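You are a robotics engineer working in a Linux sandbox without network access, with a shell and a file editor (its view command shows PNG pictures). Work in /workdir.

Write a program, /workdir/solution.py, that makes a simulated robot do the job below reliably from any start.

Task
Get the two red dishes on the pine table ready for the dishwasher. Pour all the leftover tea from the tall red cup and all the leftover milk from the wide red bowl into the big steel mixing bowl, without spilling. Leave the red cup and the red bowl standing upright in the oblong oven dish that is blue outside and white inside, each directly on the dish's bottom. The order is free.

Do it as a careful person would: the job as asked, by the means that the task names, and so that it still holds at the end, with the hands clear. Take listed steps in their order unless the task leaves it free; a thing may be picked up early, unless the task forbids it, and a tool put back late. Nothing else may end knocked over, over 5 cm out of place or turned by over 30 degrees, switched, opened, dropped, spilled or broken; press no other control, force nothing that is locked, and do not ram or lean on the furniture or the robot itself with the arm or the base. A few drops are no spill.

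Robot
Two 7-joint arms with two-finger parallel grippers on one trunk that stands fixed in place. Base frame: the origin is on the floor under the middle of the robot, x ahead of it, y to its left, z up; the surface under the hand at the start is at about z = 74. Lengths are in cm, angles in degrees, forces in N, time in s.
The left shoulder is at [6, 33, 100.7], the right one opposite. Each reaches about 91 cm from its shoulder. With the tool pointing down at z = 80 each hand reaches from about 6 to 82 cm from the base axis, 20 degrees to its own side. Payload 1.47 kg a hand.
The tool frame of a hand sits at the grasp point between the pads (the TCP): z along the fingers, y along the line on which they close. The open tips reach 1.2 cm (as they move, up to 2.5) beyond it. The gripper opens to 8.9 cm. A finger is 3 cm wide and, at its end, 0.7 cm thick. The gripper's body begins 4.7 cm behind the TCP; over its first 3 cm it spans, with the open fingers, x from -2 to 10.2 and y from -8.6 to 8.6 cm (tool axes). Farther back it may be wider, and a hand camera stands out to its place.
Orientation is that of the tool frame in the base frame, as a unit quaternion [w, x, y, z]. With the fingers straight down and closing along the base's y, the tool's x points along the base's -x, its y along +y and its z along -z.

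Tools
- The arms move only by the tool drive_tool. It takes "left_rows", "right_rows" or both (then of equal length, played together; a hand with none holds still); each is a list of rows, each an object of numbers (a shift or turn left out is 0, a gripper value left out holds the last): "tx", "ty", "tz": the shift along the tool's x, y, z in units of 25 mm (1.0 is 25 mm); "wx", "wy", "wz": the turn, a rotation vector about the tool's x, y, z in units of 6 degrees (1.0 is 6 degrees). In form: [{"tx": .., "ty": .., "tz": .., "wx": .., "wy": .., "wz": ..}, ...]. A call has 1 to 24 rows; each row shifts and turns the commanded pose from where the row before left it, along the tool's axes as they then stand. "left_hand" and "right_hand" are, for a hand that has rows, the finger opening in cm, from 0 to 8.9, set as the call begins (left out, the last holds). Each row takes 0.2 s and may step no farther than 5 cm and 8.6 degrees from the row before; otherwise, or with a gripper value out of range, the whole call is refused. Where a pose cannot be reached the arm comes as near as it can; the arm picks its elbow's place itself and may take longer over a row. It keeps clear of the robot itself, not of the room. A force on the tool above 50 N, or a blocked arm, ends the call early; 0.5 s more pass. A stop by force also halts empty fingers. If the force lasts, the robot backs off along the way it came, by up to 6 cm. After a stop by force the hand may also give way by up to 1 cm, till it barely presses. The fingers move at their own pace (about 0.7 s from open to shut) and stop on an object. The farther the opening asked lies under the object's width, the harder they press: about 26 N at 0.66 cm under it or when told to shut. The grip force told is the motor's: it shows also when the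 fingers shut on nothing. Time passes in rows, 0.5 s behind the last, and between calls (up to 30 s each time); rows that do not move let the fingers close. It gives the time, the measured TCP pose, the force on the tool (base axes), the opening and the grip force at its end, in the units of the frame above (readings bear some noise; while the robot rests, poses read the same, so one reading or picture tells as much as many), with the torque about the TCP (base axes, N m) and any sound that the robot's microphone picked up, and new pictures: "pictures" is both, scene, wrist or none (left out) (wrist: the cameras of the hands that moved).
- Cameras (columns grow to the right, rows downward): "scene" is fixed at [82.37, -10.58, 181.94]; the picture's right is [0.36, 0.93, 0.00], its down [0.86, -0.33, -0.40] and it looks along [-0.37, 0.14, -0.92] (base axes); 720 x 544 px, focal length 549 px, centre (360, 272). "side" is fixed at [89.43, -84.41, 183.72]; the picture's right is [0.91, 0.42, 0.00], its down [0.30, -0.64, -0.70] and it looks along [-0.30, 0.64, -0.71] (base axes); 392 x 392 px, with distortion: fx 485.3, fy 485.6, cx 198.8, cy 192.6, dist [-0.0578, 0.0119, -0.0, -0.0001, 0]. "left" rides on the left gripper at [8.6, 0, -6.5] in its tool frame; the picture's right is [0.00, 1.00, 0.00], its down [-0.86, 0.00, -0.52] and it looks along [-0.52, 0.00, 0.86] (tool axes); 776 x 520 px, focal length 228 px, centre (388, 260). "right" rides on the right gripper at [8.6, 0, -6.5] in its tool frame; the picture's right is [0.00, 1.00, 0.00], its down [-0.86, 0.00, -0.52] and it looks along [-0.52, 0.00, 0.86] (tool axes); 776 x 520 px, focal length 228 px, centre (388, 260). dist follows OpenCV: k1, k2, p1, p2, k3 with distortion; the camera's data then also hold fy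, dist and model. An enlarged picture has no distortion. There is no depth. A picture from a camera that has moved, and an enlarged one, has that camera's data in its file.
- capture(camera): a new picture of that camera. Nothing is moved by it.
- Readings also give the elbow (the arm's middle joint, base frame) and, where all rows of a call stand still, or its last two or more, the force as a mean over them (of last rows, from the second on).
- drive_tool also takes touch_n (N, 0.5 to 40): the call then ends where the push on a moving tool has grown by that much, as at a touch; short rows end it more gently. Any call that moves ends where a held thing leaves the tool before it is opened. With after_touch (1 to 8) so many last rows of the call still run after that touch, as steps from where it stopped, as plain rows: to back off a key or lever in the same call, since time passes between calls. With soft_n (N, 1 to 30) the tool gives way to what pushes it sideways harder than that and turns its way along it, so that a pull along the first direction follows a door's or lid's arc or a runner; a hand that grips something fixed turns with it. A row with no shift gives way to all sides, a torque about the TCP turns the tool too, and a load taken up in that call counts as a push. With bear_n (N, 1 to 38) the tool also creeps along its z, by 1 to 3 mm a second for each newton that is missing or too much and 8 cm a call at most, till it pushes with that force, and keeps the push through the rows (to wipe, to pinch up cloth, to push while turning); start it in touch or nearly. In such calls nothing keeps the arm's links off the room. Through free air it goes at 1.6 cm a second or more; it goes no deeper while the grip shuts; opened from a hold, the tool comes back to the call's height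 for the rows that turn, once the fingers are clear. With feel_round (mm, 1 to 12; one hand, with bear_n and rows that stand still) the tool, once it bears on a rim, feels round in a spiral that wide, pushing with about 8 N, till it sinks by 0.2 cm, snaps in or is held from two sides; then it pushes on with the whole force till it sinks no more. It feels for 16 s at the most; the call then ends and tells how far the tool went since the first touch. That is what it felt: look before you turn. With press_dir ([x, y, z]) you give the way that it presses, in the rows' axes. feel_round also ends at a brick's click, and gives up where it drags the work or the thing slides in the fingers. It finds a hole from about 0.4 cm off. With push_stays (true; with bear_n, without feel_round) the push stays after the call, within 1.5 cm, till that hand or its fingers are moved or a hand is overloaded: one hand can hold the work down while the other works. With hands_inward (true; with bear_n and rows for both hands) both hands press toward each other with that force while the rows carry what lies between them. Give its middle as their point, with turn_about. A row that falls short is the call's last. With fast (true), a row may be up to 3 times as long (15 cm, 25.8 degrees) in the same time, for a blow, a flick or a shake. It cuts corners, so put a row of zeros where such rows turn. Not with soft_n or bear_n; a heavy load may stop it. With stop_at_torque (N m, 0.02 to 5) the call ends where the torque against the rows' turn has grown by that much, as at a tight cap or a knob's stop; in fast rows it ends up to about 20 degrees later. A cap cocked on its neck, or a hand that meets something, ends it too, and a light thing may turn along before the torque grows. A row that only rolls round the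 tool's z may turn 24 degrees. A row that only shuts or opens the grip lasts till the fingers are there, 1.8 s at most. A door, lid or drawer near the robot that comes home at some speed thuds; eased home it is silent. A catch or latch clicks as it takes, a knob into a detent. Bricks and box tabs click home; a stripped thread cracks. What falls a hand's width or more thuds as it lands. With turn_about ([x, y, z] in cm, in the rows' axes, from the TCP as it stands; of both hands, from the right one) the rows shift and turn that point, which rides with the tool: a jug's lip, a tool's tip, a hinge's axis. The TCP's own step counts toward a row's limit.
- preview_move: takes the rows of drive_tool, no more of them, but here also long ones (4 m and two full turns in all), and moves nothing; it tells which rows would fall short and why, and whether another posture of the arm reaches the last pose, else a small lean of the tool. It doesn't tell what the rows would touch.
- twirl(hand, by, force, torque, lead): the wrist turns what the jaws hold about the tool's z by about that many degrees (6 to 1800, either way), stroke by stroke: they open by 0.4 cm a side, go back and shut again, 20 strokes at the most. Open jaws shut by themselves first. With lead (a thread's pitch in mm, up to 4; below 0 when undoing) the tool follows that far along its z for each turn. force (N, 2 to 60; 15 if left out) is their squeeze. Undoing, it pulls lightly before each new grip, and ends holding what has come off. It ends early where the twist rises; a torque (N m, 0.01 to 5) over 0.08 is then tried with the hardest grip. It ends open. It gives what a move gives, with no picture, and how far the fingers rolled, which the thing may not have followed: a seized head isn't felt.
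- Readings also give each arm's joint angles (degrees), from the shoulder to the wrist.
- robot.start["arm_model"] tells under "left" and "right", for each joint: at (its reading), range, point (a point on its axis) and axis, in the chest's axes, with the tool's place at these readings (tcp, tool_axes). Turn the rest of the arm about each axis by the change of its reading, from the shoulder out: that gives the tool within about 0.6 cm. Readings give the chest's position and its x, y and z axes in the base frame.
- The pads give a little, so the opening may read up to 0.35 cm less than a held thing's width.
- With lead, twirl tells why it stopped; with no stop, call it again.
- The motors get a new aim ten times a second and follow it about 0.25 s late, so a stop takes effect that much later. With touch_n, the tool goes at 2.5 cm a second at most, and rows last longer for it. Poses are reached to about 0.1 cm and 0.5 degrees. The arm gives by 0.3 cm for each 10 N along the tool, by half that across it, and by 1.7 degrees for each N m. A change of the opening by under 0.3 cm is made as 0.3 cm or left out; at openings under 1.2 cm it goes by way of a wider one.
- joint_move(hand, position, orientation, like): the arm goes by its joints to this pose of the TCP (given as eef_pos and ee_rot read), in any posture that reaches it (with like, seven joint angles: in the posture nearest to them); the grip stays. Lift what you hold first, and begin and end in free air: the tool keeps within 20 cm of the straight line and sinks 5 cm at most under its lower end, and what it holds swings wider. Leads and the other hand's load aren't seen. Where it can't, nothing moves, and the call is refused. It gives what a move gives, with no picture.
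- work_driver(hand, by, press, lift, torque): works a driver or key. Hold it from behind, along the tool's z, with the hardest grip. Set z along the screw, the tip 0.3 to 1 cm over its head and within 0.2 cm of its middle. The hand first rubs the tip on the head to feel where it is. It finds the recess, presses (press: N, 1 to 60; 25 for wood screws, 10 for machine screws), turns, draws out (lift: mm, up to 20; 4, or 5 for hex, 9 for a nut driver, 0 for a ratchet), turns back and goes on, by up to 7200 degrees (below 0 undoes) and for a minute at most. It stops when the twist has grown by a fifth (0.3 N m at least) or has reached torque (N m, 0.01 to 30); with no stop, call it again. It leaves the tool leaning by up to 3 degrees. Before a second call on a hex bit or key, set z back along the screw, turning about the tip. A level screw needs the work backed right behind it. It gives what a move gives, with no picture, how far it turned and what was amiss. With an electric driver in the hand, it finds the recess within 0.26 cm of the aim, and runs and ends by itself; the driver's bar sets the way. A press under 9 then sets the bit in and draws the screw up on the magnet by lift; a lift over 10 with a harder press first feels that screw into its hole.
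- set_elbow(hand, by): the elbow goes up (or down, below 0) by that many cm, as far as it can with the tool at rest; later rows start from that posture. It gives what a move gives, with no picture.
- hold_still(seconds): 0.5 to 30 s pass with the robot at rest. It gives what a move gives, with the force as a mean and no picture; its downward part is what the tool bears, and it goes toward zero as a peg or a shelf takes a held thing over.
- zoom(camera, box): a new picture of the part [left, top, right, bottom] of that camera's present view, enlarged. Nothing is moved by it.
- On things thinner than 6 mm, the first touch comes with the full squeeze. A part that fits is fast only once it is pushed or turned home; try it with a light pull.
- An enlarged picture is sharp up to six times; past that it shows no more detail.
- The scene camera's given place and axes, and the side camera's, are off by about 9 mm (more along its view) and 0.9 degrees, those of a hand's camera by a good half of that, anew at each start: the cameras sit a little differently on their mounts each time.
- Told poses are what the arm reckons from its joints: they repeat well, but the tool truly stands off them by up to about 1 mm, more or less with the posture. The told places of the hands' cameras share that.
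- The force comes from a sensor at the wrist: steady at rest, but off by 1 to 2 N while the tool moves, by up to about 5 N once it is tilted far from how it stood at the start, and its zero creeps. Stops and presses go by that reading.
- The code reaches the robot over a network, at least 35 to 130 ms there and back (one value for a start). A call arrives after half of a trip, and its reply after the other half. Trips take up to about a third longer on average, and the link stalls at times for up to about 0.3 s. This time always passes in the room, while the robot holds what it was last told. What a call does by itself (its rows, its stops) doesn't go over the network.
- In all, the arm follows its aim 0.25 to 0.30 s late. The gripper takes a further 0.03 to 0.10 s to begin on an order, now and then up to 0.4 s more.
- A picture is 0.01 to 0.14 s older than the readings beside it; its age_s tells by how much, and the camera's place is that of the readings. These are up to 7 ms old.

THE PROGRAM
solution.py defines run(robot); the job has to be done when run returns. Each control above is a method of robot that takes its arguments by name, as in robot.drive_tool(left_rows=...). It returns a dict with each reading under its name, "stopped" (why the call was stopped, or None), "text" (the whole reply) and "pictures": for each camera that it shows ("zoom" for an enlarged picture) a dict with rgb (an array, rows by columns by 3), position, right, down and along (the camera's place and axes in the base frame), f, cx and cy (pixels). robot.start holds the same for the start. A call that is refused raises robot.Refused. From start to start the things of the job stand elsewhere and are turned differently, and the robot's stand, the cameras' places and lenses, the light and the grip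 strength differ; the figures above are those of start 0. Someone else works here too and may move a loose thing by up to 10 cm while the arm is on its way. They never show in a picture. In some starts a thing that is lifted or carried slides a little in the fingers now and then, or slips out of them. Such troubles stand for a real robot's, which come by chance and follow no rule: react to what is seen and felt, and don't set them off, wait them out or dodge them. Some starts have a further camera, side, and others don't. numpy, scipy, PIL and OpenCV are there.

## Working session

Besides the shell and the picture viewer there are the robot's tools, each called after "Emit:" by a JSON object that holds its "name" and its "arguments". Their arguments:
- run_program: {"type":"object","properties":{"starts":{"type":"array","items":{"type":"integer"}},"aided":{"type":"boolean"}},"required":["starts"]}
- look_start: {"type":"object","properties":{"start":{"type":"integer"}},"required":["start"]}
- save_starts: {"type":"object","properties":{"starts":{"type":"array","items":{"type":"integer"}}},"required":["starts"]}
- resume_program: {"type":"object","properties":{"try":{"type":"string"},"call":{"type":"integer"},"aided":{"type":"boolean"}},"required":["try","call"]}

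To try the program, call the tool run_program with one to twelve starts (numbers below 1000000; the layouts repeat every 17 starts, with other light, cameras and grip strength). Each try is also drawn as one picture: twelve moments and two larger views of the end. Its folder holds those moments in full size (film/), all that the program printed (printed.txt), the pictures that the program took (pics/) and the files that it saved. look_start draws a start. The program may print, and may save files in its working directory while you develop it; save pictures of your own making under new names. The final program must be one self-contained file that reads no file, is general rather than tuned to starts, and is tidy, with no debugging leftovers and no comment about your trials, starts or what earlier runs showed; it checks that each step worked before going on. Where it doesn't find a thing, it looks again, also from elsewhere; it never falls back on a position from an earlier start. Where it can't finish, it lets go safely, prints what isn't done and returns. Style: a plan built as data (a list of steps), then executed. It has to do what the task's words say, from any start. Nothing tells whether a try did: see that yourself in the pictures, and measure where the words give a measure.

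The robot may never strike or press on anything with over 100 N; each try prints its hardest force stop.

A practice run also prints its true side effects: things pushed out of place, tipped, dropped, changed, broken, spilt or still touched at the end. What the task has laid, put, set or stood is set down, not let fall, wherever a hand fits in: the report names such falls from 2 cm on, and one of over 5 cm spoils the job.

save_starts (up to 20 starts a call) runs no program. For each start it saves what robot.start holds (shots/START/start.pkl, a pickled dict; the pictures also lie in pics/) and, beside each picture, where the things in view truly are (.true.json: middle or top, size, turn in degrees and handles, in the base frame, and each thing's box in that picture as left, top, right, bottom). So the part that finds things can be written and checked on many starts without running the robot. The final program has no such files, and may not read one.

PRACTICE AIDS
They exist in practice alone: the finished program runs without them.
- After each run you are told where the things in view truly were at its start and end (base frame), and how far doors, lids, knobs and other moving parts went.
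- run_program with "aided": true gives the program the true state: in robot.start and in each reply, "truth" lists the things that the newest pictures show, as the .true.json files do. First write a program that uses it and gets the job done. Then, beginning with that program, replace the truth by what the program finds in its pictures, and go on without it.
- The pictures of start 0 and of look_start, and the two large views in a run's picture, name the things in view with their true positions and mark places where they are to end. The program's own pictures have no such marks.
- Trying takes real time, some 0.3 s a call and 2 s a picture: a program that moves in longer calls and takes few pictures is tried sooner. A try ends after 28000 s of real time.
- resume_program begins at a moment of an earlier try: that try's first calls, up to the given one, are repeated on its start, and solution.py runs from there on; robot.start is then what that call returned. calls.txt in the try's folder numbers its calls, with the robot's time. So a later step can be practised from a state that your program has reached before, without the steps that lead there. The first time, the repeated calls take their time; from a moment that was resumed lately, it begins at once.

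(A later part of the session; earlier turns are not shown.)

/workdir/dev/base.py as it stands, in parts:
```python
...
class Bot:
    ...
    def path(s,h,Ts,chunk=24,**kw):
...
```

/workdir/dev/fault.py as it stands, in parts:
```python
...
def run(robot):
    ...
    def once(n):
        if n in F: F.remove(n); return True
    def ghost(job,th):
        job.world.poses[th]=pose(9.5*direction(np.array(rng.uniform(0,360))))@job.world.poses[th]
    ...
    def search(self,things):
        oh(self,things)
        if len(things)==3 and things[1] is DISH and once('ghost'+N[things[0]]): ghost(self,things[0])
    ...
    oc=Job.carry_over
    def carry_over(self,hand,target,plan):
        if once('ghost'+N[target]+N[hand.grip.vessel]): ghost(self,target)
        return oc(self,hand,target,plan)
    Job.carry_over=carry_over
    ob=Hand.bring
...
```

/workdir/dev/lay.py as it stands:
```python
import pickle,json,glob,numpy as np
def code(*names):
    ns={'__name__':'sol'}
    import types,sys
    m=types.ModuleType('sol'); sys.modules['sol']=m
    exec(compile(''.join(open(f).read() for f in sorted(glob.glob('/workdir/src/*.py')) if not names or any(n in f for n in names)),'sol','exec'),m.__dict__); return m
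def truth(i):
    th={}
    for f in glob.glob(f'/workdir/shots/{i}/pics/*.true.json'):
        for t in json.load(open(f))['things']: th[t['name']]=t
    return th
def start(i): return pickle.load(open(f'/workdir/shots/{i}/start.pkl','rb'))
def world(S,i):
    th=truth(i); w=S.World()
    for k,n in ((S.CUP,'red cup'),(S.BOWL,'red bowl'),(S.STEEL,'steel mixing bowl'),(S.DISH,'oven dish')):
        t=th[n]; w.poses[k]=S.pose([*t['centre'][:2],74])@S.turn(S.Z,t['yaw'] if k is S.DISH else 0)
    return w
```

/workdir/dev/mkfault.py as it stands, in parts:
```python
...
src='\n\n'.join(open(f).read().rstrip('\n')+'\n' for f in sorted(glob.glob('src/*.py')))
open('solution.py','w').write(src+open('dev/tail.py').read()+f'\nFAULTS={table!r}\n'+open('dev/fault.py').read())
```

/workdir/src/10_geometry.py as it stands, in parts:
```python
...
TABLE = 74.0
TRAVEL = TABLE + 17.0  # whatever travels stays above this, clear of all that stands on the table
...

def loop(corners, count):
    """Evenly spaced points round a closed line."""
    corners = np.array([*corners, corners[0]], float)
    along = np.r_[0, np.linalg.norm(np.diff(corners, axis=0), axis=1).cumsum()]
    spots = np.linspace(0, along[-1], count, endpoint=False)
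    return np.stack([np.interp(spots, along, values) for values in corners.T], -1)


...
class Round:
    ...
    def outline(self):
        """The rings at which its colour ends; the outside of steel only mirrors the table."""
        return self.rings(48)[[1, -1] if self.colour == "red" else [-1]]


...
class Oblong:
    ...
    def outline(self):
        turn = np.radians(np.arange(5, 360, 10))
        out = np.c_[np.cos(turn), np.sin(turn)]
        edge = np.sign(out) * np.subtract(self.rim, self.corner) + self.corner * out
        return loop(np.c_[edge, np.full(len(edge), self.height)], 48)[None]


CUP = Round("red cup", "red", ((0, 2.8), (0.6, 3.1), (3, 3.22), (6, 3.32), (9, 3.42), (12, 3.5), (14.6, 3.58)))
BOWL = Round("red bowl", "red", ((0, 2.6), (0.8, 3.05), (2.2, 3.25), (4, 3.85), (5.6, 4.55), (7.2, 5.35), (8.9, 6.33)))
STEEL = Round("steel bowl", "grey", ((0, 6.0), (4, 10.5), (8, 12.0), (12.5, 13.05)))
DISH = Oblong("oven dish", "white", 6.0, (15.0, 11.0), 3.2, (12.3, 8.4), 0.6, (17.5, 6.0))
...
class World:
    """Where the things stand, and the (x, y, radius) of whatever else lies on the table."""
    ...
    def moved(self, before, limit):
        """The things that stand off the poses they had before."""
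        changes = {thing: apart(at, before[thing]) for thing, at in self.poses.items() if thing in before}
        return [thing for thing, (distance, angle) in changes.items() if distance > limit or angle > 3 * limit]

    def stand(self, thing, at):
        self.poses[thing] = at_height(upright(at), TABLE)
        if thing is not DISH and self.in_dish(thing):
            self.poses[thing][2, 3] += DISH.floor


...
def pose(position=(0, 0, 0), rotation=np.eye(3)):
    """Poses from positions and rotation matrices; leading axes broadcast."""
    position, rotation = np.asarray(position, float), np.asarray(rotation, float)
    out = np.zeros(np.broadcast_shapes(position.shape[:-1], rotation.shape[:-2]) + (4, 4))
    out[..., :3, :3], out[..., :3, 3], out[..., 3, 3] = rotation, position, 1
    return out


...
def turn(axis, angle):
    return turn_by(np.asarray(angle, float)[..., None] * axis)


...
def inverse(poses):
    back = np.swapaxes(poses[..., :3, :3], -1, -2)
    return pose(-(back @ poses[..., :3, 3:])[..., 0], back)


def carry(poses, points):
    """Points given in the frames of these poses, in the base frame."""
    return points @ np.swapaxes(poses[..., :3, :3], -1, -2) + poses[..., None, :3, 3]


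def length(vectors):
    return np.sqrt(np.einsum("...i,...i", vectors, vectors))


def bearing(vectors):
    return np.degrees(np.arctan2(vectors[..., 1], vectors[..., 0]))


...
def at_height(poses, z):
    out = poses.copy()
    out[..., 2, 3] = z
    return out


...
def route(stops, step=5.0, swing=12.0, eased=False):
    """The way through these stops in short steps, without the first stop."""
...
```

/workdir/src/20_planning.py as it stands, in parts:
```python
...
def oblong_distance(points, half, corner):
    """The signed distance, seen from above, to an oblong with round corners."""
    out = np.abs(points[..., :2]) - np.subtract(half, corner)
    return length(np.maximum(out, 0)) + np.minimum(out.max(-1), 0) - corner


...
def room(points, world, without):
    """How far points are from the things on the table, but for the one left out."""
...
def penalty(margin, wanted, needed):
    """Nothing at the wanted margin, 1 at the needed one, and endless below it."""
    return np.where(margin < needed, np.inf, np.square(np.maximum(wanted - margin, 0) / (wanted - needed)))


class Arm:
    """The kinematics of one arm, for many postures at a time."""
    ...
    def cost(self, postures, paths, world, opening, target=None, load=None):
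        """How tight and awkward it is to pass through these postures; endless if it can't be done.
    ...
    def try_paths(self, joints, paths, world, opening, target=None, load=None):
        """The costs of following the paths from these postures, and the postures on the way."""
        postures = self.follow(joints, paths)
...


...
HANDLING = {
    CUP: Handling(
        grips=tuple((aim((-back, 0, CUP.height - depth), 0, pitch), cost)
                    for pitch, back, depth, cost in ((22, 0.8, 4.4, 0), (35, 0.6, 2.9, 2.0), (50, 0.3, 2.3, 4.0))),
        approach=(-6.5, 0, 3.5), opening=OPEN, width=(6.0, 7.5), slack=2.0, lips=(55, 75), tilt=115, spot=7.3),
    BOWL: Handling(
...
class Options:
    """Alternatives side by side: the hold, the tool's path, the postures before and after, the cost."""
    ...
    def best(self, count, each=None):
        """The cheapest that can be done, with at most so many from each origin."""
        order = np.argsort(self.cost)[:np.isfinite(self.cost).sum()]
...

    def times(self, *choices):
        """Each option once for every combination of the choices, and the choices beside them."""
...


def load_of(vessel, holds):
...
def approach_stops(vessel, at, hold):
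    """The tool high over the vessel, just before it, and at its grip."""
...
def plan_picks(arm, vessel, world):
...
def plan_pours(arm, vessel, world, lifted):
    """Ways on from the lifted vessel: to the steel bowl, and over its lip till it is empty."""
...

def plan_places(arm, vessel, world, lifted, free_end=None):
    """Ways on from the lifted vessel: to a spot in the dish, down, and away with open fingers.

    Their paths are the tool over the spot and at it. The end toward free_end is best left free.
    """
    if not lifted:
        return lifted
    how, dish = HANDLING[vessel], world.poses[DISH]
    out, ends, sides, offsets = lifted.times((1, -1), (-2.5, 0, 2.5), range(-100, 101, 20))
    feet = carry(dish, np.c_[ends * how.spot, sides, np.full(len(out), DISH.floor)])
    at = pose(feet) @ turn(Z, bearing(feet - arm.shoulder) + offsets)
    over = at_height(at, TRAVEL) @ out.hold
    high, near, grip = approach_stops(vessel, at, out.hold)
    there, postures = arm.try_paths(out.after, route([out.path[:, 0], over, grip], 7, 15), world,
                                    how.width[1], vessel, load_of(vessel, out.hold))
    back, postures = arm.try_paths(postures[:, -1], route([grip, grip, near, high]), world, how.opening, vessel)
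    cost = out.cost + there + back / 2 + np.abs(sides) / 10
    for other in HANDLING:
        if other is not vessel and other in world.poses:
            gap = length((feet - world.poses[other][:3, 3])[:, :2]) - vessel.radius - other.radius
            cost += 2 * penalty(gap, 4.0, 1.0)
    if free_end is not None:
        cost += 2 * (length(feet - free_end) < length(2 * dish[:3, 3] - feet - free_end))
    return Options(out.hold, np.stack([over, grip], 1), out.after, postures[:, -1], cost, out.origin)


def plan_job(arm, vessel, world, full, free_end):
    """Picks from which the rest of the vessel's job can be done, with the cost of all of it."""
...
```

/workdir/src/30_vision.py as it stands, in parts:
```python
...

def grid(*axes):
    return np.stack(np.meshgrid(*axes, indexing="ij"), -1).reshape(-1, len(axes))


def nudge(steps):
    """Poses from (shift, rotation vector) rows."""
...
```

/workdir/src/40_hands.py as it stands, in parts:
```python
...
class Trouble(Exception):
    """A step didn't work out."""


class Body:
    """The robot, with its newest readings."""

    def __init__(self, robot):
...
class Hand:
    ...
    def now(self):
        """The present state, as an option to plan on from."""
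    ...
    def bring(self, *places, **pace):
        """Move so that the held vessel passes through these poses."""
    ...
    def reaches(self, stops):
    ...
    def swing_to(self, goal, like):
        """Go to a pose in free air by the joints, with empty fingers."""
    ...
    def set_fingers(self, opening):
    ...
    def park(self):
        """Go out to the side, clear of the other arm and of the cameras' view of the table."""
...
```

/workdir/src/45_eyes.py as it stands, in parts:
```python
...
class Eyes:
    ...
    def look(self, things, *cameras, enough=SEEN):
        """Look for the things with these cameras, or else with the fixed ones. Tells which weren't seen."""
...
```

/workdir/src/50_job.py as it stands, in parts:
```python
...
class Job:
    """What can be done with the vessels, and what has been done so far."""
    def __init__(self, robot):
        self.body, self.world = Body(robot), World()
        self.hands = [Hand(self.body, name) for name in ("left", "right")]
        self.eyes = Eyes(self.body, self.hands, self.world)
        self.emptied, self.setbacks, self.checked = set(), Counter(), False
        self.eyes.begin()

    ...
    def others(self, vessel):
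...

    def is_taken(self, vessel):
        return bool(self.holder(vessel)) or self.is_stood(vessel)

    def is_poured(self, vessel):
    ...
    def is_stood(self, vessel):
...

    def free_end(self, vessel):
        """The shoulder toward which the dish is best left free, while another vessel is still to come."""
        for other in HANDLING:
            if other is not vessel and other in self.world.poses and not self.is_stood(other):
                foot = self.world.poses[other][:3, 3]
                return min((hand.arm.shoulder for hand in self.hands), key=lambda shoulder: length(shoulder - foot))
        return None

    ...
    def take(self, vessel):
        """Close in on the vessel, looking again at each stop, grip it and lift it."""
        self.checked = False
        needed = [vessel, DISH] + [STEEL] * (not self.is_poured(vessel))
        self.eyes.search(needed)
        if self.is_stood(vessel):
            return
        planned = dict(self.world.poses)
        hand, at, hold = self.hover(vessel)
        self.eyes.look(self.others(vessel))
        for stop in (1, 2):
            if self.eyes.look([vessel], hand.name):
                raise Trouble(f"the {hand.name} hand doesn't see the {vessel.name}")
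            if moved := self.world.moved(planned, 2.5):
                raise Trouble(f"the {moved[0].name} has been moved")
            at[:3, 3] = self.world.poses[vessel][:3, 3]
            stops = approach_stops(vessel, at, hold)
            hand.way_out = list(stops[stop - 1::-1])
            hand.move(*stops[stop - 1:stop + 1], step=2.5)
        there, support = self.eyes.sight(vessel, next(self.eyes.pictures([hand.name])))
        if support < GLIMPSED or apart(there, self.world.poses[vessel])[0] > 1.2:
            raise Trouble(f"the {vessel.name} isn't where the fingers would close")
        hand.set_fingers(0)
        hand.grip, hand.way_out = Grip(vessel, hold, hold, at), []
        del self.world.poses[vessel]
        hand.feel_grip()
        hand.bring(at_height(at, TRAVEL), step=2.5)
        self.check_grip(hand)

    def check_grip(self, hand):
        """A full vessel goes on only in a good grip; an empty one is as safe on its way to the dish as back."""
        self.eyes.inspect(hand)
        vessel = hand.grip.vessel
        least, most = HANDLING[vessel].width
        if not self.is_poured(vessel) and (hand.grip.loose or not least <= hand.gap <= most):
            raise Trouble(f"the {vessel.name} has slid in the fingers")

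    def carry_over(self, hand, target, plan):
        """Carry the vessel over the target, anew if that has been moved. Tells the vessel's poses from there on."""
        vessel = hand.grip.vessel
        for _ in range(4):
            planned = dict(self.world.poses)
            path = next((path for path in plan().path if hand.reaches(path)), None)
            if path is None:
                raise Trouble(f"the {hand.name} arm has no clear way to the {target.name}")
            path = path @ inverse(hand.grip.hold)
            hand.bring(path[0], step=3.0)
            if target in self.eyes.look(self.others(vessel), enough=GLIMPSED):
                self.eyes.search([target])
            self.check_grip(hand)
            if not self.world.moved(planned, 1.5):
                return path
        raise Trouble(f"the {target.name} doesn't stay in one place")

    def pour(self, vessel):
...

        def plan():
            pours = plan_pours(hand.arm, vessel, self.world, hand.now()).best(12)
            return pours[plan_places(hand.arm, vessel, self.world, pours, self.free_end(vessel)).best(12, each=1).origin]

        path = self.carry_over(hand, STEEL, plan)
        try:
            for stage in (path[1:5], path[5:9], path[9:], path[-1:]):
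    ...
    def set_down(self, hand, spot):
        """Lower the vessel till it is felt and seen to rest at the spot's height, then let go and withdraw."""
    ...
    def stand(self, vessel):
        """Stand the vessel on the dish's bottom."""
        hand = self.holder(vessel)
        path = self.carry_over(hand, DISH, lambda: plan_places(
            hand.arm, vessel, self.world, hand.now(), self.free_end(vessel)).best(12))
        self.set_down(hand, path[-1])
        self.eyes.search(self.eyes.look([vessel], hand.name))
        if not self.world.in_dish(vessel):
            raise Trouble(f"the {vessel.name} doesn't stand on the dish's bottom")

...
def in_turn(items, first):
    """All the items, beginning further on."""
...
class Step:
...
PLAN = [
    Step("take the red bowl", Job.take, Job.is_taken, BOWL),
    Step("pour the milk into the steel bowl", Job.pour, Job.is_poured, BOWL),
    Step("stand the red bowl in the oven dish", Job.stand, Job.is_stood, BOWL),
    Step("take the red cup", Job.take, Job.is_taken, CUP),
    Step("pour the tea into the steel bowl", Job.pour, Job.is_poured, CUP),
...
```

Emit:
{"name": "run_program", "arguments": {"starts": [1033,1034,1035,1036,1037,1038,1039,1040,1041,1042,1043,1044], "aided": true}}

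```text
start 1033: the program ran to its end; ended at 171 s after 90 calls; force stops 0; side effects: none; picture: runs/014_start1033/film.png
truly, at the start (base frame, cm): red cup middle [57.6, -36.5, 81.3], turned -119.0 degrees; steel mixing bowl middle [76.2, -11.1, 80.2], turned -92.0 degrees; oven dish middle [30.5, -6.8, 77.0], turned -90.0 degrees; red bowl middle [56.1, 13.0, 78.5], turned 133.0 degrees
truly, at the end (base frame, cm): red cup middle [32.9, -14.1, 81.9], turned -40.0 degrees; steel mixing bowl middle [76.2, -11.1, 80.2], turned -92.0 degrees; oven dish middle [30.5, -6.8, 77.0], turned -90.0 degrees; red bowl middle [30.5, -0.2, 79.1], turned 179.0 degrees
faults []
all done

start 1034: the program ran to its end; ended at 166 s after 92 calls; force stops 0; side effects: none; picture: runs/014_start1034/film.png
truly, at the start (base frame, cm): red cup middle [68.8, -34.4, 81.3], turned -150.0 degrees; steel mixing bowl middle [80.4, -13.2, 80.2], turned -86.0 degrees; oven dish middle [34.4, -27.1, 77.0], turned 75.0 degrees; red bowl middle [47.9, 25.1, 78.5], turned 165.0 degrees
truly, at the end (base frame, cm): red cup middle [35.1, -34.8, 81.9], turned -129.0 degrees; steel mixing bowl middle [80.4, -13.2, 80.2], turned -86.0 degrees; oven dish middle [34.4, -27.1, 77.0], turned 75.0 degrees; red bowl middle [36.3, -20.9, 79.1], turned -174.0 degrees
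faults []
all done

start 1035: the program ran to its end; ended at 170 s after 89 calls; force stops 0; side effects: none; picture: runs/014_start1035/film.png
truly, at the start (base frame, cm): red cup middle [49.0, -30.3, 81.3], turned -64.0 degrees; steel mixing bowl middle [66.5, -9.1, 80.2], turned 87.0 degrees; oven dish middle [29.5, -12.7, 77.0], turned 83.0 degrees; red bowl middle [65.5, 15.5, 78.5], turned 91.0 degrees
truly, at the end (base frame, cm): red cup middle [27.4, -19.7, 81.9], turned -124.0 degrees; steel mixing bowl middle [66.5, -9.1, 80.2], turned 87.0 degrees; oven dish middle [29.5, -12.7, 77.0], turned 83.0 degrees; red bowl middle [30.3, -5.4, 79.1], turned 112.0 degrees
faults []
all done

start 1036: the program ran to its end; ended at 168 s after 87 calls; force stops 0; side effects: none; picture: runs/014_start1036/film.png
truly, at the start (base frame, cm): red cup middle [51.4, -22.6, 81.3], turned 101.0 degrees; steel mixing bowl middle [73.1, -19.2, 80.2], turned 96.0 degrees; oven dish middle [30.5, -8.9, 77.0], turned -90.0 degrees; red bowl middle [54.9, 8.5, 78.5], turned -9.0 degrees
truly, at the end (base frame, cm): red cup middle [32.8, -15.9, 81.9], turned 145.0 degrees; steel mixing bowl middle [73.1, -19.2, 80.2], turned 96.0 degrees; oven dish middle [30.5, -8.9, 77.0], turned -90.0 degrees; red bowl middle [30.3, -2.3, 79.1], turned 36.0 degrees
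faults []
all done

start 1037: the program ran to its end; ended at 168 s after 93 calls; force stops 0; side effects: none; picture: runs/014_start1037/film.png
truly, at the start (base frame, cm): red cup middle [61.9, -27.2, 81.3], turned 53.0 degrees; steel mixing bowl middle [73.0, -4.4, 80.2], turned 103.0 degrees; oven dish middle [32.4, -2.4, 77.0], turned 93.0 degrees; red bowl middle [71.9, 20.6, 78.5], turned -98.0 degrees
truly, at the end (base frame, cm): red cup middle [35.6, -9.2, 81.9], turned 127.0 degrees; steel mixing bowl middle [73.0, -4.4, 80.2], turned 103.0 degrees; oven dish middle [32.4, -2.4, 77.0], turned 93.0 degrees; red bowl middle [32.3, 4.2, 79.1], turned -55.0 degrees
faults []
all done

start 1038: the program ran to its end; ended at 167 s after 87 calls; force stops 0; side effects: none; picture: runs/014_start1038/film.png
truly, at the start (base frame, cm): red cup middle [36.9, -24.9, 81.3], turned -83.0 degrees; steel mixing bowl middle [72.0, -5.5, 80.2], turned -131.0 degrees; oven dish middle [34.2, 20.5, 77.0], turned -94.0 degrees; red bowl middle [60.1, 22.9, 78.5], turned -7.0 degrees
truly, at the end (base frame, cm): red cup middle [36.0, 13.1, 81.9], turned -64.0 degrees; steel mixing bowl middle [72.0, -5.5, 80.2], turned -131.0 degrees; oven dish middle [34.2, 20.5, 77.0], turned -94.0 degrees; red bowl middle [34.7, 27.1, 79.1], turned 14.0 degrees
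faults []
all done

start 1039: the program ran to its end; ended at 175 s after 95 calls; force stops 0; side effects: none; picture: runs/014_start1039/film.png
truly, at the start (base frame, cm): red cup middle [49.7, -21.7, 81.3], turned 5.0 degrees; steel mixing bowl middle [74.0, -27.0, 80.2], turned -110.0 degrees; oven dish middle [31.8, 3.7, 77.0], turned -100.0 degrees; red bowl middle [62.0, 6.4, 78.5], turned 9.0 degrees
truly, at the end (base frame, cm): red cup middle [32.7, -4.3, 81.9], turned 64.0 degrees; steel mixing bowl middle [74.0, -27.0, 80.2], turned -110.0 degrees; oven dish middle [31.8, 3.7, 77.0], turned -100.0 degrees; red bowl middle [32.6, 9.6, 79.1], turned 52.0 degrees
faults []
all done

start 1040: the program ran to its end; ended at 170 s after 89 calls; force stops 0; side effects: none; picture: runs/014_start1040/film.png
truly, at the start (base frame, cm): red cup middle [34.1, -40.5, 81.3], turned 22.0 degrees; steel mixing bowl middle [71.5, -26.6, 80.2], turned -74.0 degrees; oven dish middle [34.5, 7.9, 77.0], turned 161.0 degrees; red bowl middle [63.2, 0.8, 78.5], turned 91.0 degrees
truly, at the end (base frame, cm): red cup middle [26.7, 7.9, 81.9], turned 26.0 degrees; steel mixing bowl middle [71.5, -26.6, 80.2], turned -74.0 degrees; oven dish middle [34.5, 7.9, 77.0], turned 161.0 degrees; red bowl middle [40.8, 5.6, 79.1], turned 77.0 degrees
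faults []
all done

start 1041: the program ran to its end; ended at 158 s after 86 calls; force stops 0; side effects: none; picture: runs/014_start1041/film.png
truly, at the start (base frame, cm): red cup middle [55.3, -42.8, 81.3], turned -134.0 degrees; steel mixing bowl middle [70.0, -19.7, 80.2], turned -180.0 degrees; oven dish middle [36.9, 1.1, 77.0], turned -76.0 degrees; red bowl middle [63.5, 3.1, 78.5], turned 102.0 degrees
truly, at the end (base frame, cm): red cup middle [38.4, -5.7, 81.9], turned -85.0 degrees; steel mixing bowl middle [70.0, -19.7, 80.2], turned -180.0 degrees; oven dish middle [36.9, 1.1, 77.0], turned -76.0 degrees; red bowl middle [37.9, 7.9, 79.1], turned 93.0 degrees
faults []
all done

start 1042: the program ran to its end; ended at 167 s after 87 calls; force stops 0; side effects: none; picture: runs/014_start1042/film.png
truly, at the start (base frame, cm): red cup middle [64.6, -40.9, 81.3], turned -50.0 degrees; steel mixing bowl middle [70.0, -18.4, 80.2], turned 180.0 degrees; oven dish middle [27.9, 0.6, 77.0], turned 92.0 degrees; red bowl middle [56.7, 7.9, 78.5], turned -175.0 degrees
truly, at the end (base frame, cm): red cup middle [30.3, -6.5, 81.9], turned 25.0 degrees; steel mixing bowl middle [70.0, -18.4, 80.2], turned 180.0 degrees; oven dish middle [27.9, 0.6, 77.0], turned 92.0 degrees; red bowl middle [27.2, 7.0, 79.1], turned -138.0 degrees
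faults []
all done

start 1043: the program ran to its end; ended at 166 s after 87 calls; force stops 0; side effects: none; picture: runs/014_start1043/film.png
truly, at the start (base frame, cm): red cup middle [58.7, -26.8, 81.3], turned -173.0 degrees; steel mixing bowl middle [69.3, -6.6, 80.2], turned -7.0 degrees; oven dish middle [30.5, -4.4, 77.0], turned -90.0 degrees; red bowl middle [46.9, 23.8, 78.5], turned -44.0 degrees
truly, at the end (base frame, cm): red cup middle [32.2, -11.9, 81.9], turned -93.0 degrees; steel mixing bowl middle [69.3, -6.6, 80.2], turned -7.0 degrees; oven dish middle [30.5, -4.4, 77.0], turned -90.0 degrees; red bowl middle [29.3, 1.7, 79.1], turned -8.0 degrees
faults []
all done

start 1044: the program ran to its end; ended at 167 s after 93 calls; force stops 0; side effects: none; picture: runs/014_start1044/film.png
truly, at the start (base frame, cm): red cup middle [50.1, -16.7, 81.3], turned -104.0 degrees; steel mixing bowl middle [77.4, -23.9, 80.2], turned -106.0 degrees; oven dish middle [32.1, -8.5, 77.0], turned 88.0 degrees; red bowl middle [62.7, 5.9, 78.5], turned 178.0 degrees
truly, at the end (base frame, cm): red cup middle [33.3, -15.8, 81.9], turned -73.0 degrees; steel mixing bowl middle [77.4, -23.9, 80.2], turned -106.0 degrees; oven dish middle [32.1, -8.5, 77.0], turned 88.0 degrees; red bowl middle [31.2, -1.7, 79.1], turned -132.0 degrees
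faults []
all done
```

```bash
cd /workdir && python dev/s.py runs/014_start* | cut -c1-260; cat /tmp/a.txt
```

```text
014_start1033 bl5. br3.3 cl9.6 cr4. | Fbr0.4 Fbs0.7 Fcr0.5 Fdo0.2 Hb0.4 Hc0.3 Wbr0.2 Wcr0.2 | slid {'bowl': (0.1, 0.3), 'cup': (0.0, 0.2)} low []
014_start1034 bl7.3 br3.5 cl- cr5.3 | Fbr0.2 Fbs0.4 Fcr0.4 Fdo0.3 Hb0.4 Hc0.2 Wbr0.4 Wcr0.2 | slid {'bowl': (0.2, 0.4), 'cup': (-0.2, -0.0)} low []
014_start1035 bl3.9 br4. cl5.1pitch 35 cr5.2 | Fbr1.0 Fbs0.4 Fcr1.0 Fdo1.1 Hb0.5 Hc0.7 Wbr0.6 Wcr0.2 | slid {'bowl': (0.2, 0.4), 'cup': (-0.1, 0.1)} low ['27.1:Wbr0.47']
014_start1036 bl5.4 br3.4 cl5.5 cr4.5 | Fbr0.2 Fbs0.3 Fcr0.2 Fdo0.4 Hb0.3 Hc0.2 Wbr0.2 Wcr0.2 | slid {'bowl': (0.1, 0.3), 'cup': (0.0, 0.1)} low []
014_start1037 bl3.6 br7.4 cl5.4 cr3.6 | Fbr0.6 Fbs0.5 Fcr0.8 Fdo0.9 Hb0.4 Hc0.2 Wbr0.9 Wcr0.2 | slid {'bowl': (0.4, 1.2), 'cup': (-0.0, 0.1)} low []
014_start1038 bl3.7 br3.2 cl4.7 cr4.3 | Fbr0.3 Fbs0.3 Fcr0.3 Fdo0.1 Hb0.4 Hc0.2 Wbr0.4 Wcr0.3 | slid {'bowl': (0.1, 0.4), 'cup': (-0.1, 0.1)} low []
014_start1039 bl- br3.3 cl9.4 cr3.6 | Fbr0.6 Fbs1.2 Fcr0.7 Fdo0.5 Hb0.4 Hc0.4 Wbr0.2 Wcr0.2 | slid {'bowl': (0.1, 1.8), 'cup': (-0.1, 0.1)} low []
014_start1040 bl9.2 br3.5 cl8.5 cr7.1 | Fbr0.6 Fbs1.0 Fcr0.9 Fdo0.3 Hb0.2 Hc0.1 Wbr0.3 Wcr0.2 | slid {'bowl': (0.2, 1.8), 'cup': (-0.5, 0.1)} low []
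014_start1041 bl5. br3.7 cl- cr3.3 | Fbr0.5 Fbs0.4 Fcr0.4 Fdo0.1 Hb0.4 Hc0.2 Wbr0.6 Wcr0.1 | slid {'bowl': (0.0, 0.4), 'cup': (-0.3, -0.0)} low []
014_start1042 bl4.6 br3.4 cl- cr3.5 | Fbr0.2 Fbs0.1 Fcr0.3 Fdo0.6 Hb0.5 Hc0.3 Wbr1.2 Wcr0.4 | slid {'bowl': (0.5, 0.8), 'cup': (-1.0, -0.4)} low []
014_start1043 bl3.8 br3.4 cl5.8pitch 35 cr4. | Fbr1.1 Fbs0.6 Fcr0.9 Fdo1.2 Hb0.4 Hc0.2 Wbr0.1 Wcr0.1 | slid {'bowl': (0.1, 1.5), 'cup': (-0.6, 0.2)} low []
014_start1044 bl- br3.3 cl8.8 cr4.5 | Fbr1.3 Fbs0.9 Fcr0.9 Fdo0.9 Hb0.4 Hc0.2 Wbr0.2 Wcr0.1 | slid {'bowl': (-0.2, 0.7), 'cup': (-0.5, -0.0)} low []
......................................................8 redb[67. 30.] NONE r4.3
......
```

```bash
cd /workdir && pkill -f "python dev/p2" ; cat > dev/p3.py <<'EOF'
"""planner feasibility on remixed layouts"""
import sys,time,pickle; sys.path.insert(0,'dev')
from lay import *
S=code('10_','20_')
rng=np.random.default_rng(int(sys.argv[1])); W=[world(S,i) for i in range(17)]
def layout():
    while True:
        w=S.World()
        for th in S.THINGS:
            at=S.pose([*rng.normal(0,3,2),0])@W[rng.integers(17)].poses[th]
            if th is S.DISH: at=at@S.turn(S.Z,rng.choice([0,0,rng.uniform(0,180)]))
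            pts=S.carry(at,th.outline.reshape(-1,3)*(1,1,0))
            if S.room(pts,w,None).min()<3 or (S.DISH in w.poses and S.oblong_distance((S.inverse(w.poses[S.DISH])@at)[:3,3],S.DISH.rim,3)<0) or pts[:,0].min()<16 or at[0,3]>83: break
            w.poses[th]=at
        else: return w
for k in range(int(sys.argv[2])):
    st=start(int(rng.integers(17))); w=layout(); arms=[S.Arm(st,h) for h in ('left','right')]; cs=[]
    tag=' '.join(f'{t.name.split()[0][0]}{t.name.split()[1][0]}({a[0,3]:.0f},{a[1,3]:.0f})' for t,a in w.poses.items())+' yaw %.0f'%S.bearing(w.poses[S.DISH][:3,0])
    for v in (S.BOWL,S.CUP):
        res=[]; fe=min((a.shoulder for a in arms),key=lambda s:S.length(s-w.poses[S.CUP][:3,3])) if v is S.BOWL else None
        for a in arms[::-1]:
            o=S.plan_job(a,v,w,True,fe)
            if len(o): res.append((o.cost[0],a,o))
            if len(o) and o.cost[0]<4: break
        if not res: cs.append('NONE'); continue
        c,a,o=min(res,key=lambda r:r[0]); l=o[:1]; l.path=l.path[:,-1:]
        pl=S.plan_places(a,v,w,S.plan_pours(a,v,w,l).best(12),fe).best(1)
        w.poses[v]=pl.path[0,-1]@S.inverse(pl.hold[0]); cs.append(f'{a.name[0]}{c:.1f}')
    print('.',end='',flush=True)
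    if 'NONE' in cs or max(float(c[1:]) for c in cs)>9: print(tag,*cs,flush=True)
print('END')
EOF
export OMP_NUM_THREADS=1 OPENBLAS_NUM_THREADS=1; timeout 560 python dev/p3.py 1 90 > /tmp/a.txt 2>&1 & timeout 560 python dev/p3.py 2 90 > /tmp/b.txt 2>&1; wait; cat /tmp/a.txt; echo; cat /tmp/b.txt
```

```text
.................................................................
....................................
```

```bash
cd /workdir && cp -r src dev/src_before_relay && python - <<'EOF'
def sub(f,a,b):
    s=open(f).read(); assert s.count(a)==1,(f,a,s.count(a)); open(f,'w').write(s.replace(a,b))
G='''def grid(*axes):
    return np.stack(np.meshgrid(*axes, indexing="ij"), -1).reshape(-1, len(axes))


'''
sub('src/30_vision.py',G,'')
sub('src/10_geometry.py','def loop(corners, count):',G+'def loop(corners, count):')
f='src/20_planning.py'
s=open(f).read()
s=s[:s.index('def plan_places(')]+'''def dish_spots(vessel, world, free_end):
    """Spots (x, y, z, cost) on the dish's bottom. The end toward free_end, if given, is best left free."""
    dish, along = world.poses[DISH], HANDLING[vessel].spot
    local = grid((along, -along), (-2.5, 0, 2.5), [DISH.floor])
    feet, cost = carry(dish, local), np.abs(local[:, 1]) / 10
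    for other in HANDLING:
        if other is not vessel and other in world.poses:
            gap = length((feet - world.poses[other][:3, 3])[:, :2]) - vessel.radius - other.radius
            cost += 2 * penalty(gap, 4.0, 1.0)
    if free_end is not None:
        cost += 2 * (length(feet - free_end) < length(2 * dish[:3, 3] - feet - free_end))
    return np.c_[feet, cost]


def middle_spots(vessel, world):
    """Free spots (x, y, z, cost) on the table that both arms reach well."""
    feet = grid(np.arange(39, 67, 3), np.arange(-18, 19, 3), [TABLE])
    beside_dish = oblong_distance(carry(inverse(world.poses[DISH]), feet), DISH.rim, DISH.corner)
    gap = np.minimum(room(feet, world, None), beside_dish) - vessel.radius
    cost = 3 * penalty(gap, 8.0, 2.0) + np.abs(feet[:, 1]) / 8
    return np.c_[feet, cost][np.argsort(cost)[:6]]


def plan_places(arm, vessel, world, lifted, spots):
    """Ways on from the lifted vessel: to one of the spots, down, and away with open fingers.

    Their paths are the tool over the spot and at it.
    """
    if not lifted:
        return lifted
    how = HANDLING[vessel]
    out, index, offsets = lifted.times(range(len(spots)), range(-100, 101, 20))
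    feet, cost = spots[index.astype(int), :3], spots[index.astype(int), 3]
    at = pose(feet) @ turn(Z, bearing(feet - arm.shoulder) + offsets)
    over = at_height(at, TRAVEL) @ out.hold
    high, near, grip = approach_stops(vessel, at, out.hold)
    there, postures = arm.try_paths(out.after, route([out.path[:, 0], over, grip], 7, 15), world,
                                    how.width[1], vessel, load_of(vessel, out.hold))
    back, postures = arm.try_paths(postures[:, -1], route([grip, grip, near, high]), world, how.opening, vessel)
    cost += out.cost + there + back / 2
    return Options(out.hold, np.stack([over, grip], 1), out.after, postures[:, -1], cost, out.origin)


def plan_job(arm, vessel, world, spots, pouring):
    """Picks from which the vessel can be poured, if asked, and set on one of the spots, with the cost of it all."""
    picks = plan_picks(arm, vessel, world).best(24, each=2)
    lifted = picks[:]
    lifted.path = picks.path[:, -1:]
    roots = np.arange(len(picks))
    if pouring:
        lifted = plan_pours(arm, vessel, world, lifted).best(24, each=2)
        roots = lifted.origin
    places = plan_places(arm, vessel, world, lifted, spots).best(8, each=1)
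    out = picks[roots[places.origin]]
    out.cost = places.cost
    return out
'''
open(f,'w').write(s)
sub('src/40_hands.py','''    """A step didn't work out."""
''','''    """A step didn't work out."""


class NoWay(Trouble):
    """No arm can take a vessel from where it stands to where it has to go."""
''')
f='src/50_job.py'
s=open(f).read()
a=s.index('    def free_end('); b=s.index('        self.eyes.look(self.others(vessel))\n        for stop')
s=s[:a]+'''    def spots(self, vessel):
        """Where in the dish the vessel may stand. A vessel still to come is left the end nearer to its arm."""
        free_end = None
        for other in HANDLING:
            if other is not vessel and other in self.world.poses and not self.is_stood(other):
                foot = self.world.poses[other][:3, 3]
                free_end = min((hand.arm.shoulder for hand in self.hands), key=lambda point: length(point - foot))
        return dish_spots(vessel, self.world, free_end)

    def hover(self, vessel, spots, pouring):
        """Bring a hand over the vessel, ready for the best grip. Tells the hand, the vessel's frame and the hold."""
        plans = [(hand, plan_job(hand.arm, vessel, self.world, spots, pouring)) for hand in self.hands]
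        picks = [(hand, plan[k]) for hand, plan in plans for k in range(len(plan))]
        picks.sort(key=lambda pick: pick[1].cost)
        for hand, pick in in_turn(picks, self.setbacks[vessel] // 2):
            for other in self.hands:
                if other is not hand:
                    other.park()
            at = pose(self.world.poses[vessel][:3, 3], (pick.path[-1] @ inverse(pick.hold))[:3, :3])
            with suppress(Trouble):
                hand.swing_to(pick.path[0], pick.before)
                if hand.reaches([*approach_stops(vessel, at, pick.hold), pick.path[-1]]):
                    hand.set_fingers(HANDLING[vessel].opening)
                    return hand, at, pick.hold
        raise NoWay(f"no arm has a clear way with the {vessel.name} from where it stands")

    def pick_up(self, vessel, spots, pouring):
        """Close in on the vessel, looking again at each stop, grip it and lift it. Tells the hand."""
        planned = dict(self.world.poses)
        hand, at, hold = self.hover(vessel, spots, pouring)
'''+s[b:]
open(f,'w').write(s)
sub(f,'''        hand.bring(at_height(at, TRAVEL), step=2.5)
        self.check_grip(hand)
''','''        hand.bring(at_height(at, TRAVEL), step=2.5)
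        self.check_grip(hand)
        return hand

    def take(self, vessel):
        """Pick the vessel up in a way from which the rest of its job can be done."""
        self.checked, full = False, not self.is_poured(vessel)
        self.eyes.search([vessel, DISH] + [STEEL] * full)
        try:
            if not self.is_stood(vessel):
                self.pick_up(vessel, self.spots(vessel), pouring=full)
        except NoWay:
            self.out_of_reach.add(vessel)
            raise

    def shift(self, vessel):
        """Move the vessel to the middle of the table, where either arm can take it over."""
        self.out_of_reach.discard(vessel)
        spots = middle_spots(vessel, self.world)
        hand = self.pick_up(vessel, spots, pouring=False)
        path = self.carry_over(hand, lambda: plan_places(hand.arm, vessel, self.world, hand.now(), spots))
        self.set_down(hand, path[-1])
''')
sub(f,'''    def carry_over(self, hand, target, plan):
        """Carry the vessel over the target, anew if that has been moved. Tells the vessel's poses from there on."""''',
'''    def carry_over(self, hand, plan, target=None):
        """Carry the vessel to where a plan begins, anew if things were moved. Tells its poses from there on."""''')
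sub(f,'plan().path if','plan().best(12).path if')
sub(f,'''arm has no clear way to the {target.name}")''','''arm has no clear way on with the {vessel.name}")''')
sub(f,'''raise Trouble(f"the {target.name} doesn't stay in one place")''','''raise Trouble("the things on the table don't stay in their places")''')
sub(f,'''            return pours[plan_places(hand.arm, vessel, self.world, pours, self.free_end(vessel)).best(12, each=1).origin]

        path = self.carry_over(hand, STEEL, plan)''','''            places = plan_places(hand.arm, vessel, self.world, pours, self.spots(vessel)).best(12, each=1)
            pours = pours[places.origin]
            pours.cost = places.cost
            return pours

        path = self.carry_over(hand, plan, STEEL)''')
sub(f,'''        path = self.carry_over(hand, DISH, lambda: plan_places(
            hand.arm, vessel, self.world, hand.now(), self.free_end(vessel)).best(12))
        self.set_down(hand, path[-1])
''','''
        def plan():
            return plan_places(hand.arm, vessel, self.world, hand.now(), self.spots(vessel))

        self.set_down(hand, self.carry_over(hand, plan, DISH)[-1])
''')
sub(f,'''        self.emptied, self.setbacks, self.checked = set(), Counter(), False
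''','''        self.emptied, self.out_of_reach = set(), set()
        self.setbacks, self.checked = Counter(), False
''')
sub(f,'''    def is_taken(self''','''    def is_in_reach(self, vessel):
        return vessel not in self.out_of_reach

    def is_taken(self''')
sub(f,'''    Step("take the red bowl"''','''    Step("bring the red bowl within reach, if need be", Job.shift, Job.is_in_reach, BOWL),
    Step("take the red bowl"''')
sub(f,'''    Step("take the red cup"''','''    Step("bring the red cup within reach, if need be", Job.shift, Job.is_in_reach, CUP),
    Step("take the red cup"''')
sub('dev/fault.py','''    def carry_over(self,hand,target,plan):
        if once('ghost'+N[target]+N[hand.grip.vessel]): ghost(self,target)
        return oc(self,hand,target,plan)
''','''    def carry_over(self,hand,plan,target=None):
        if target and once('ghost'+N[target]+N[hand.grip.vessel]): ghost(self,target)
        return oc(self,hand,plan,target)
    ohv=Job.hover
    def hover(self,v,*a):
        if once('noway'+N[v]): raise NoWay('injected')
        return ohv(self,v,*a)
    Job.hover=hover
''')
EOF
cat > dev/p4.py <<'EOF'
import sys,re; sys.path.insert(0,'dev')
from lay import *
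S=code('10_','20_'); st=start(0); arms=[S.Arm(st,h) for h in ('left','right')]
for L in ['sb(72,-31) od(39,-3) rb(73,21) rc(44,-32) yaw -59','sb(81,-29) od(32,-17) rb(72,22) rc(51,-19) yaw -90','sb(78,-21) od(35,11) rb(75,18) rc(50,-27) yaw -50','sb(81,-21) od(34,15) rb(67,30) rc(32,-18) yaw 103']:
    n=list(map(float,re.findall(r'-?\d+',L))); w=S.World({t:S.pose([n[2*k],n[2*k+1],74])@S.turn(S.Z,n[-1]) for k,t in enumerate(S.THINGS)})
    v=S.BOWL; print([len(S.plan_job(a,v,w,S.dish_spots(v,w,None),True)) for a in arms],end=' ')
    sp=S.middle_spots(v,w); P=[(o.cost[0],a.name,a,o) for a in arms for o in [S.plan_job(a,v,w,sp,False)] if len(o)]
    c,nm,a,o=min(P); l=o[:1]; l.path=l.path[:,-1:]; pl=S.plan_places(a,v,w,l,sp).best(1); w.poses[v]=pl.path[0,-1]@S.inverse(pl.hold[0])
    print(nm,round(c,1),w.poses[v][:2,3],[S.plan_job(a,v,w,S.dish_spots(v,w,None),True).cost[:1].round(1) for a in arms])
EOF
python dev/p4.py; python dev/mkfault.py 11:nowaybowl,nowaycup 8:nowaybowl 14:nowaycup,retakecup,noside 6:retakecup 9:nowaybowl,nowaycup 17:nowaybowl,slipbowl
```

```text
[0, 0] left 0.9 [ 6.60000000e+01 -2.66453526e-15] [array([], dtype=float64), array([3.4])]
[0, 0] left 0.9 [ 6.30000000e+01 -2.66453526e-15] [array([], dtype=float64), array([3.5])]
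[0, 0] left 1.1 [ 6.30000000e+01 -2.66453526e-15] [array([], dtype=float64), array([3.4])]
[0, 0] left 0.9 [6.30000000e+01 1.33226763e-15] [array([], dtype=float64), array([3.3])]
```

Emit:
{"name": "run_program", "arguments": {"starts": [11,8,14,6,9,17], "aided": true}}

```text
start 11: the program ran to its end; ended at 253 s after 146 calls; force stops 0; side effects: none; picture: runs/015_start11/film.png
truly, at the start (base frame, cm): red cup middle [75.7, -33.2, 81.3], turned 110.0 degrees; steel mixing bowl middle [81.3, -11.7, 80.2], turned 4.0 degrees; oven dish middle [43.2, -4.4, 77.0], turned -82.0 degrees; red bowl middle [64.4, 29.0, 78.5], turned 118.0 degrees
truly, at the end (base frame, cm): red cup middle [46.4, -10.5, 81.9], turned -153.0 degrees; steel mixing bowl middle [81.3, -11.7, 80.2], turned 4.0 degrees; oven dish middle [43.2, -4.4, 77.0], turned -82.0 degrees; red bowl middle [42.1, 2.8, 79.1], turned 165.0 degrees
faults ['nowaybowl', 'nowaycup']
take the red bowl: injected
take the red cup: injected
all done

start 8: the program ran to its end; ended at 1941 s after 1432 calls; force stops 0; side effects: none; picture: runs/015_start8/film.png
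truly, at the start (base frame, cm): red cup middle [32.3, -17.7, 81.3], turned -41.0 degrees; steel mixing bowl middle [81.1, -20.8, 80.2], turned -178.0 degrees; oven dish middle [34.1, 15.3, 77.0], turned 103.0 degrees; red bowl middle [66.0, 20.7, 78.5], turned -4.0 degrees
truly, at the end (base frame, cm): red cup middle [38.0, 8.7, 81.9], turned 55.0 degrees; steel mixing bowl middle [81.1, -20.8, 80.2], turned -178.0 degrees; oven dish middle [34.1, 15.3, 77.0], turned 103.0 degrees; red bowl middle [32.5, 21.3, 79.1], turned 21.0 degrees
faults ['nowaybowl']
take the red bowl: injected
take the red cup: the oven dish has been moved
take the red cup: the oven dish has been moved
take the red cup: the oven dish has been moved
take the red cup: the oven dish has been moved
take the red cup: the oven dish has been moved
take the red cup: the oven dish has been moved
take the red cup: the oven dish has been moved
take the red cup: the oven dish has been moved
not done: take the red cup; stand the red cup in the oven dish

start 14: the program ran to its end; ended at 300 s after 156 calls; force stops 0; side effects: none; picture: runs/015_start14/film.png
truly, at the start (base frame, cm): red cup middle [68.8, -34.4, 81.3], turned -150.0 degrees; steel mixing bowl middle [80.4, -13.2, 80.2], turned -86.0 degrees; oven dish middle [34.4, -27.1, 77.0], turned 74.0 degrees; red bowl middle [47.9, 25.1, 78.5], turned 165.0 degrees
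truly, at the end (base frame, cm): red cup middle [34.3, -34.7, 81.9], turned -108.0 degrees; steel mixing bowl middle [80.4, -13.2, 80.2], turned -86.0 degrees; oven dish middle [34.4, -27.1, 77.0], turned 74.0 degrees; red bowl middle [35.5, -20.7, 79.1], turned -173.0 degrees
faults ['noside', 'nowaycup', 'retakecup']
take the red cup: injected
all done

start 6: the program ran to its end; ended at 270 s after 139 calls; force stops 0; side effects: none; picture: runs/015_start6/film.png
truly, at the start (base frame, cm): red cup middle [58.7, -26.8, 81.3], turned -173.0 degrees; steel mixing bowl middle [69.3, -6.6, 80.2], turned -7.0 degrees; oven dish middle [30.5, -4.4, 77.0], turned -90.0 degrees; red bowl middle [46.9, 23.8, 78.5], turned -44.0 degrees
truly, at the end (base frame, cm): red cup middle [29.3, -11.8, 81.9], turned -99.0 degrees; steel mixing bowl middle [69.3, -6.6, 80.2], turned -7.0 degrees; oven dish middle [30.5, -4.4, 77.0], turned -90.0 degrees; red bowl middle [30.0, 2.5, 79.1], turned -8.0 degrees
faults ['retakecup']
all done

start 9: the program ran to its end; ended at 271 s after 141 calls; force stops 0; side effects: none; picture: runs/015_start9/film.png
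truly, at the start (base frame, cm): red cup middle [39.1, -38.7, 81.3], turned 150.0 degrees; steel mixing bowl middle [78.4, -20.8, 80.2], turned 173.0 degrees; oven dish middle [44.9, -15.6, 77.0], turned 1.0 degrees; red bowl middle [44.6, 16.1, 78.5], turned 87.0 degrees
truly, at the end (base frame, cm): red cup middle [37.5, -13.1, 81.9], turned 147.0 degrees; steel mixing bowl middle [78.4, -20.8, 80.2], turned 173.0 degrees; oven dish middle [44.9, -15.6, 77.0], turned 1.0 degrees; red bowl middle [51.5, -15.6, 79.1], turned 63.0 degrees
faults ['nowaybowl', 'nowaycup']
take the red bowl: injected
take the red cup: injected
take the red cup: the red cup has been moved
all done

start 17: the program ran to its end; ended at 192 s after 105 calls; force stops 0; side effects: none; picture: runs/015_start17/film.png
truly, at the start (base frame, cm): red cup middle [61.9, -27.2, 81.3], turned 53.0 degrees; steel mixing bowl middle [73.0, -4.4, 80.2], turned 103.0 degrees; oven dish middle [32.4, -2.4, 77.0], turned 93.0 degrees; red bowl middle [71.9, 20.6, 78.5], turned -98.0 degrees
truly, at the end (base frame, cm): red cup middle [34.9, -10.3, 81.9], turned 128.0 degrees; steel mixing bowl middle [73.0, -4.4, 80.2], turned 103.0 degrees; oven dish middle [32.4, -2.4, 77.0], turned 93.0 degrees; red bowl middle [31.8, 3.4, 79.1], turned -56.0 degrees
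faults ['nowaybowl', 'slipbowl']
take the red bowl: injected
empty gap 0.0 19.5
bring the red bowl within reach, if need be: the red bowl is not between the left fingers
all done
```

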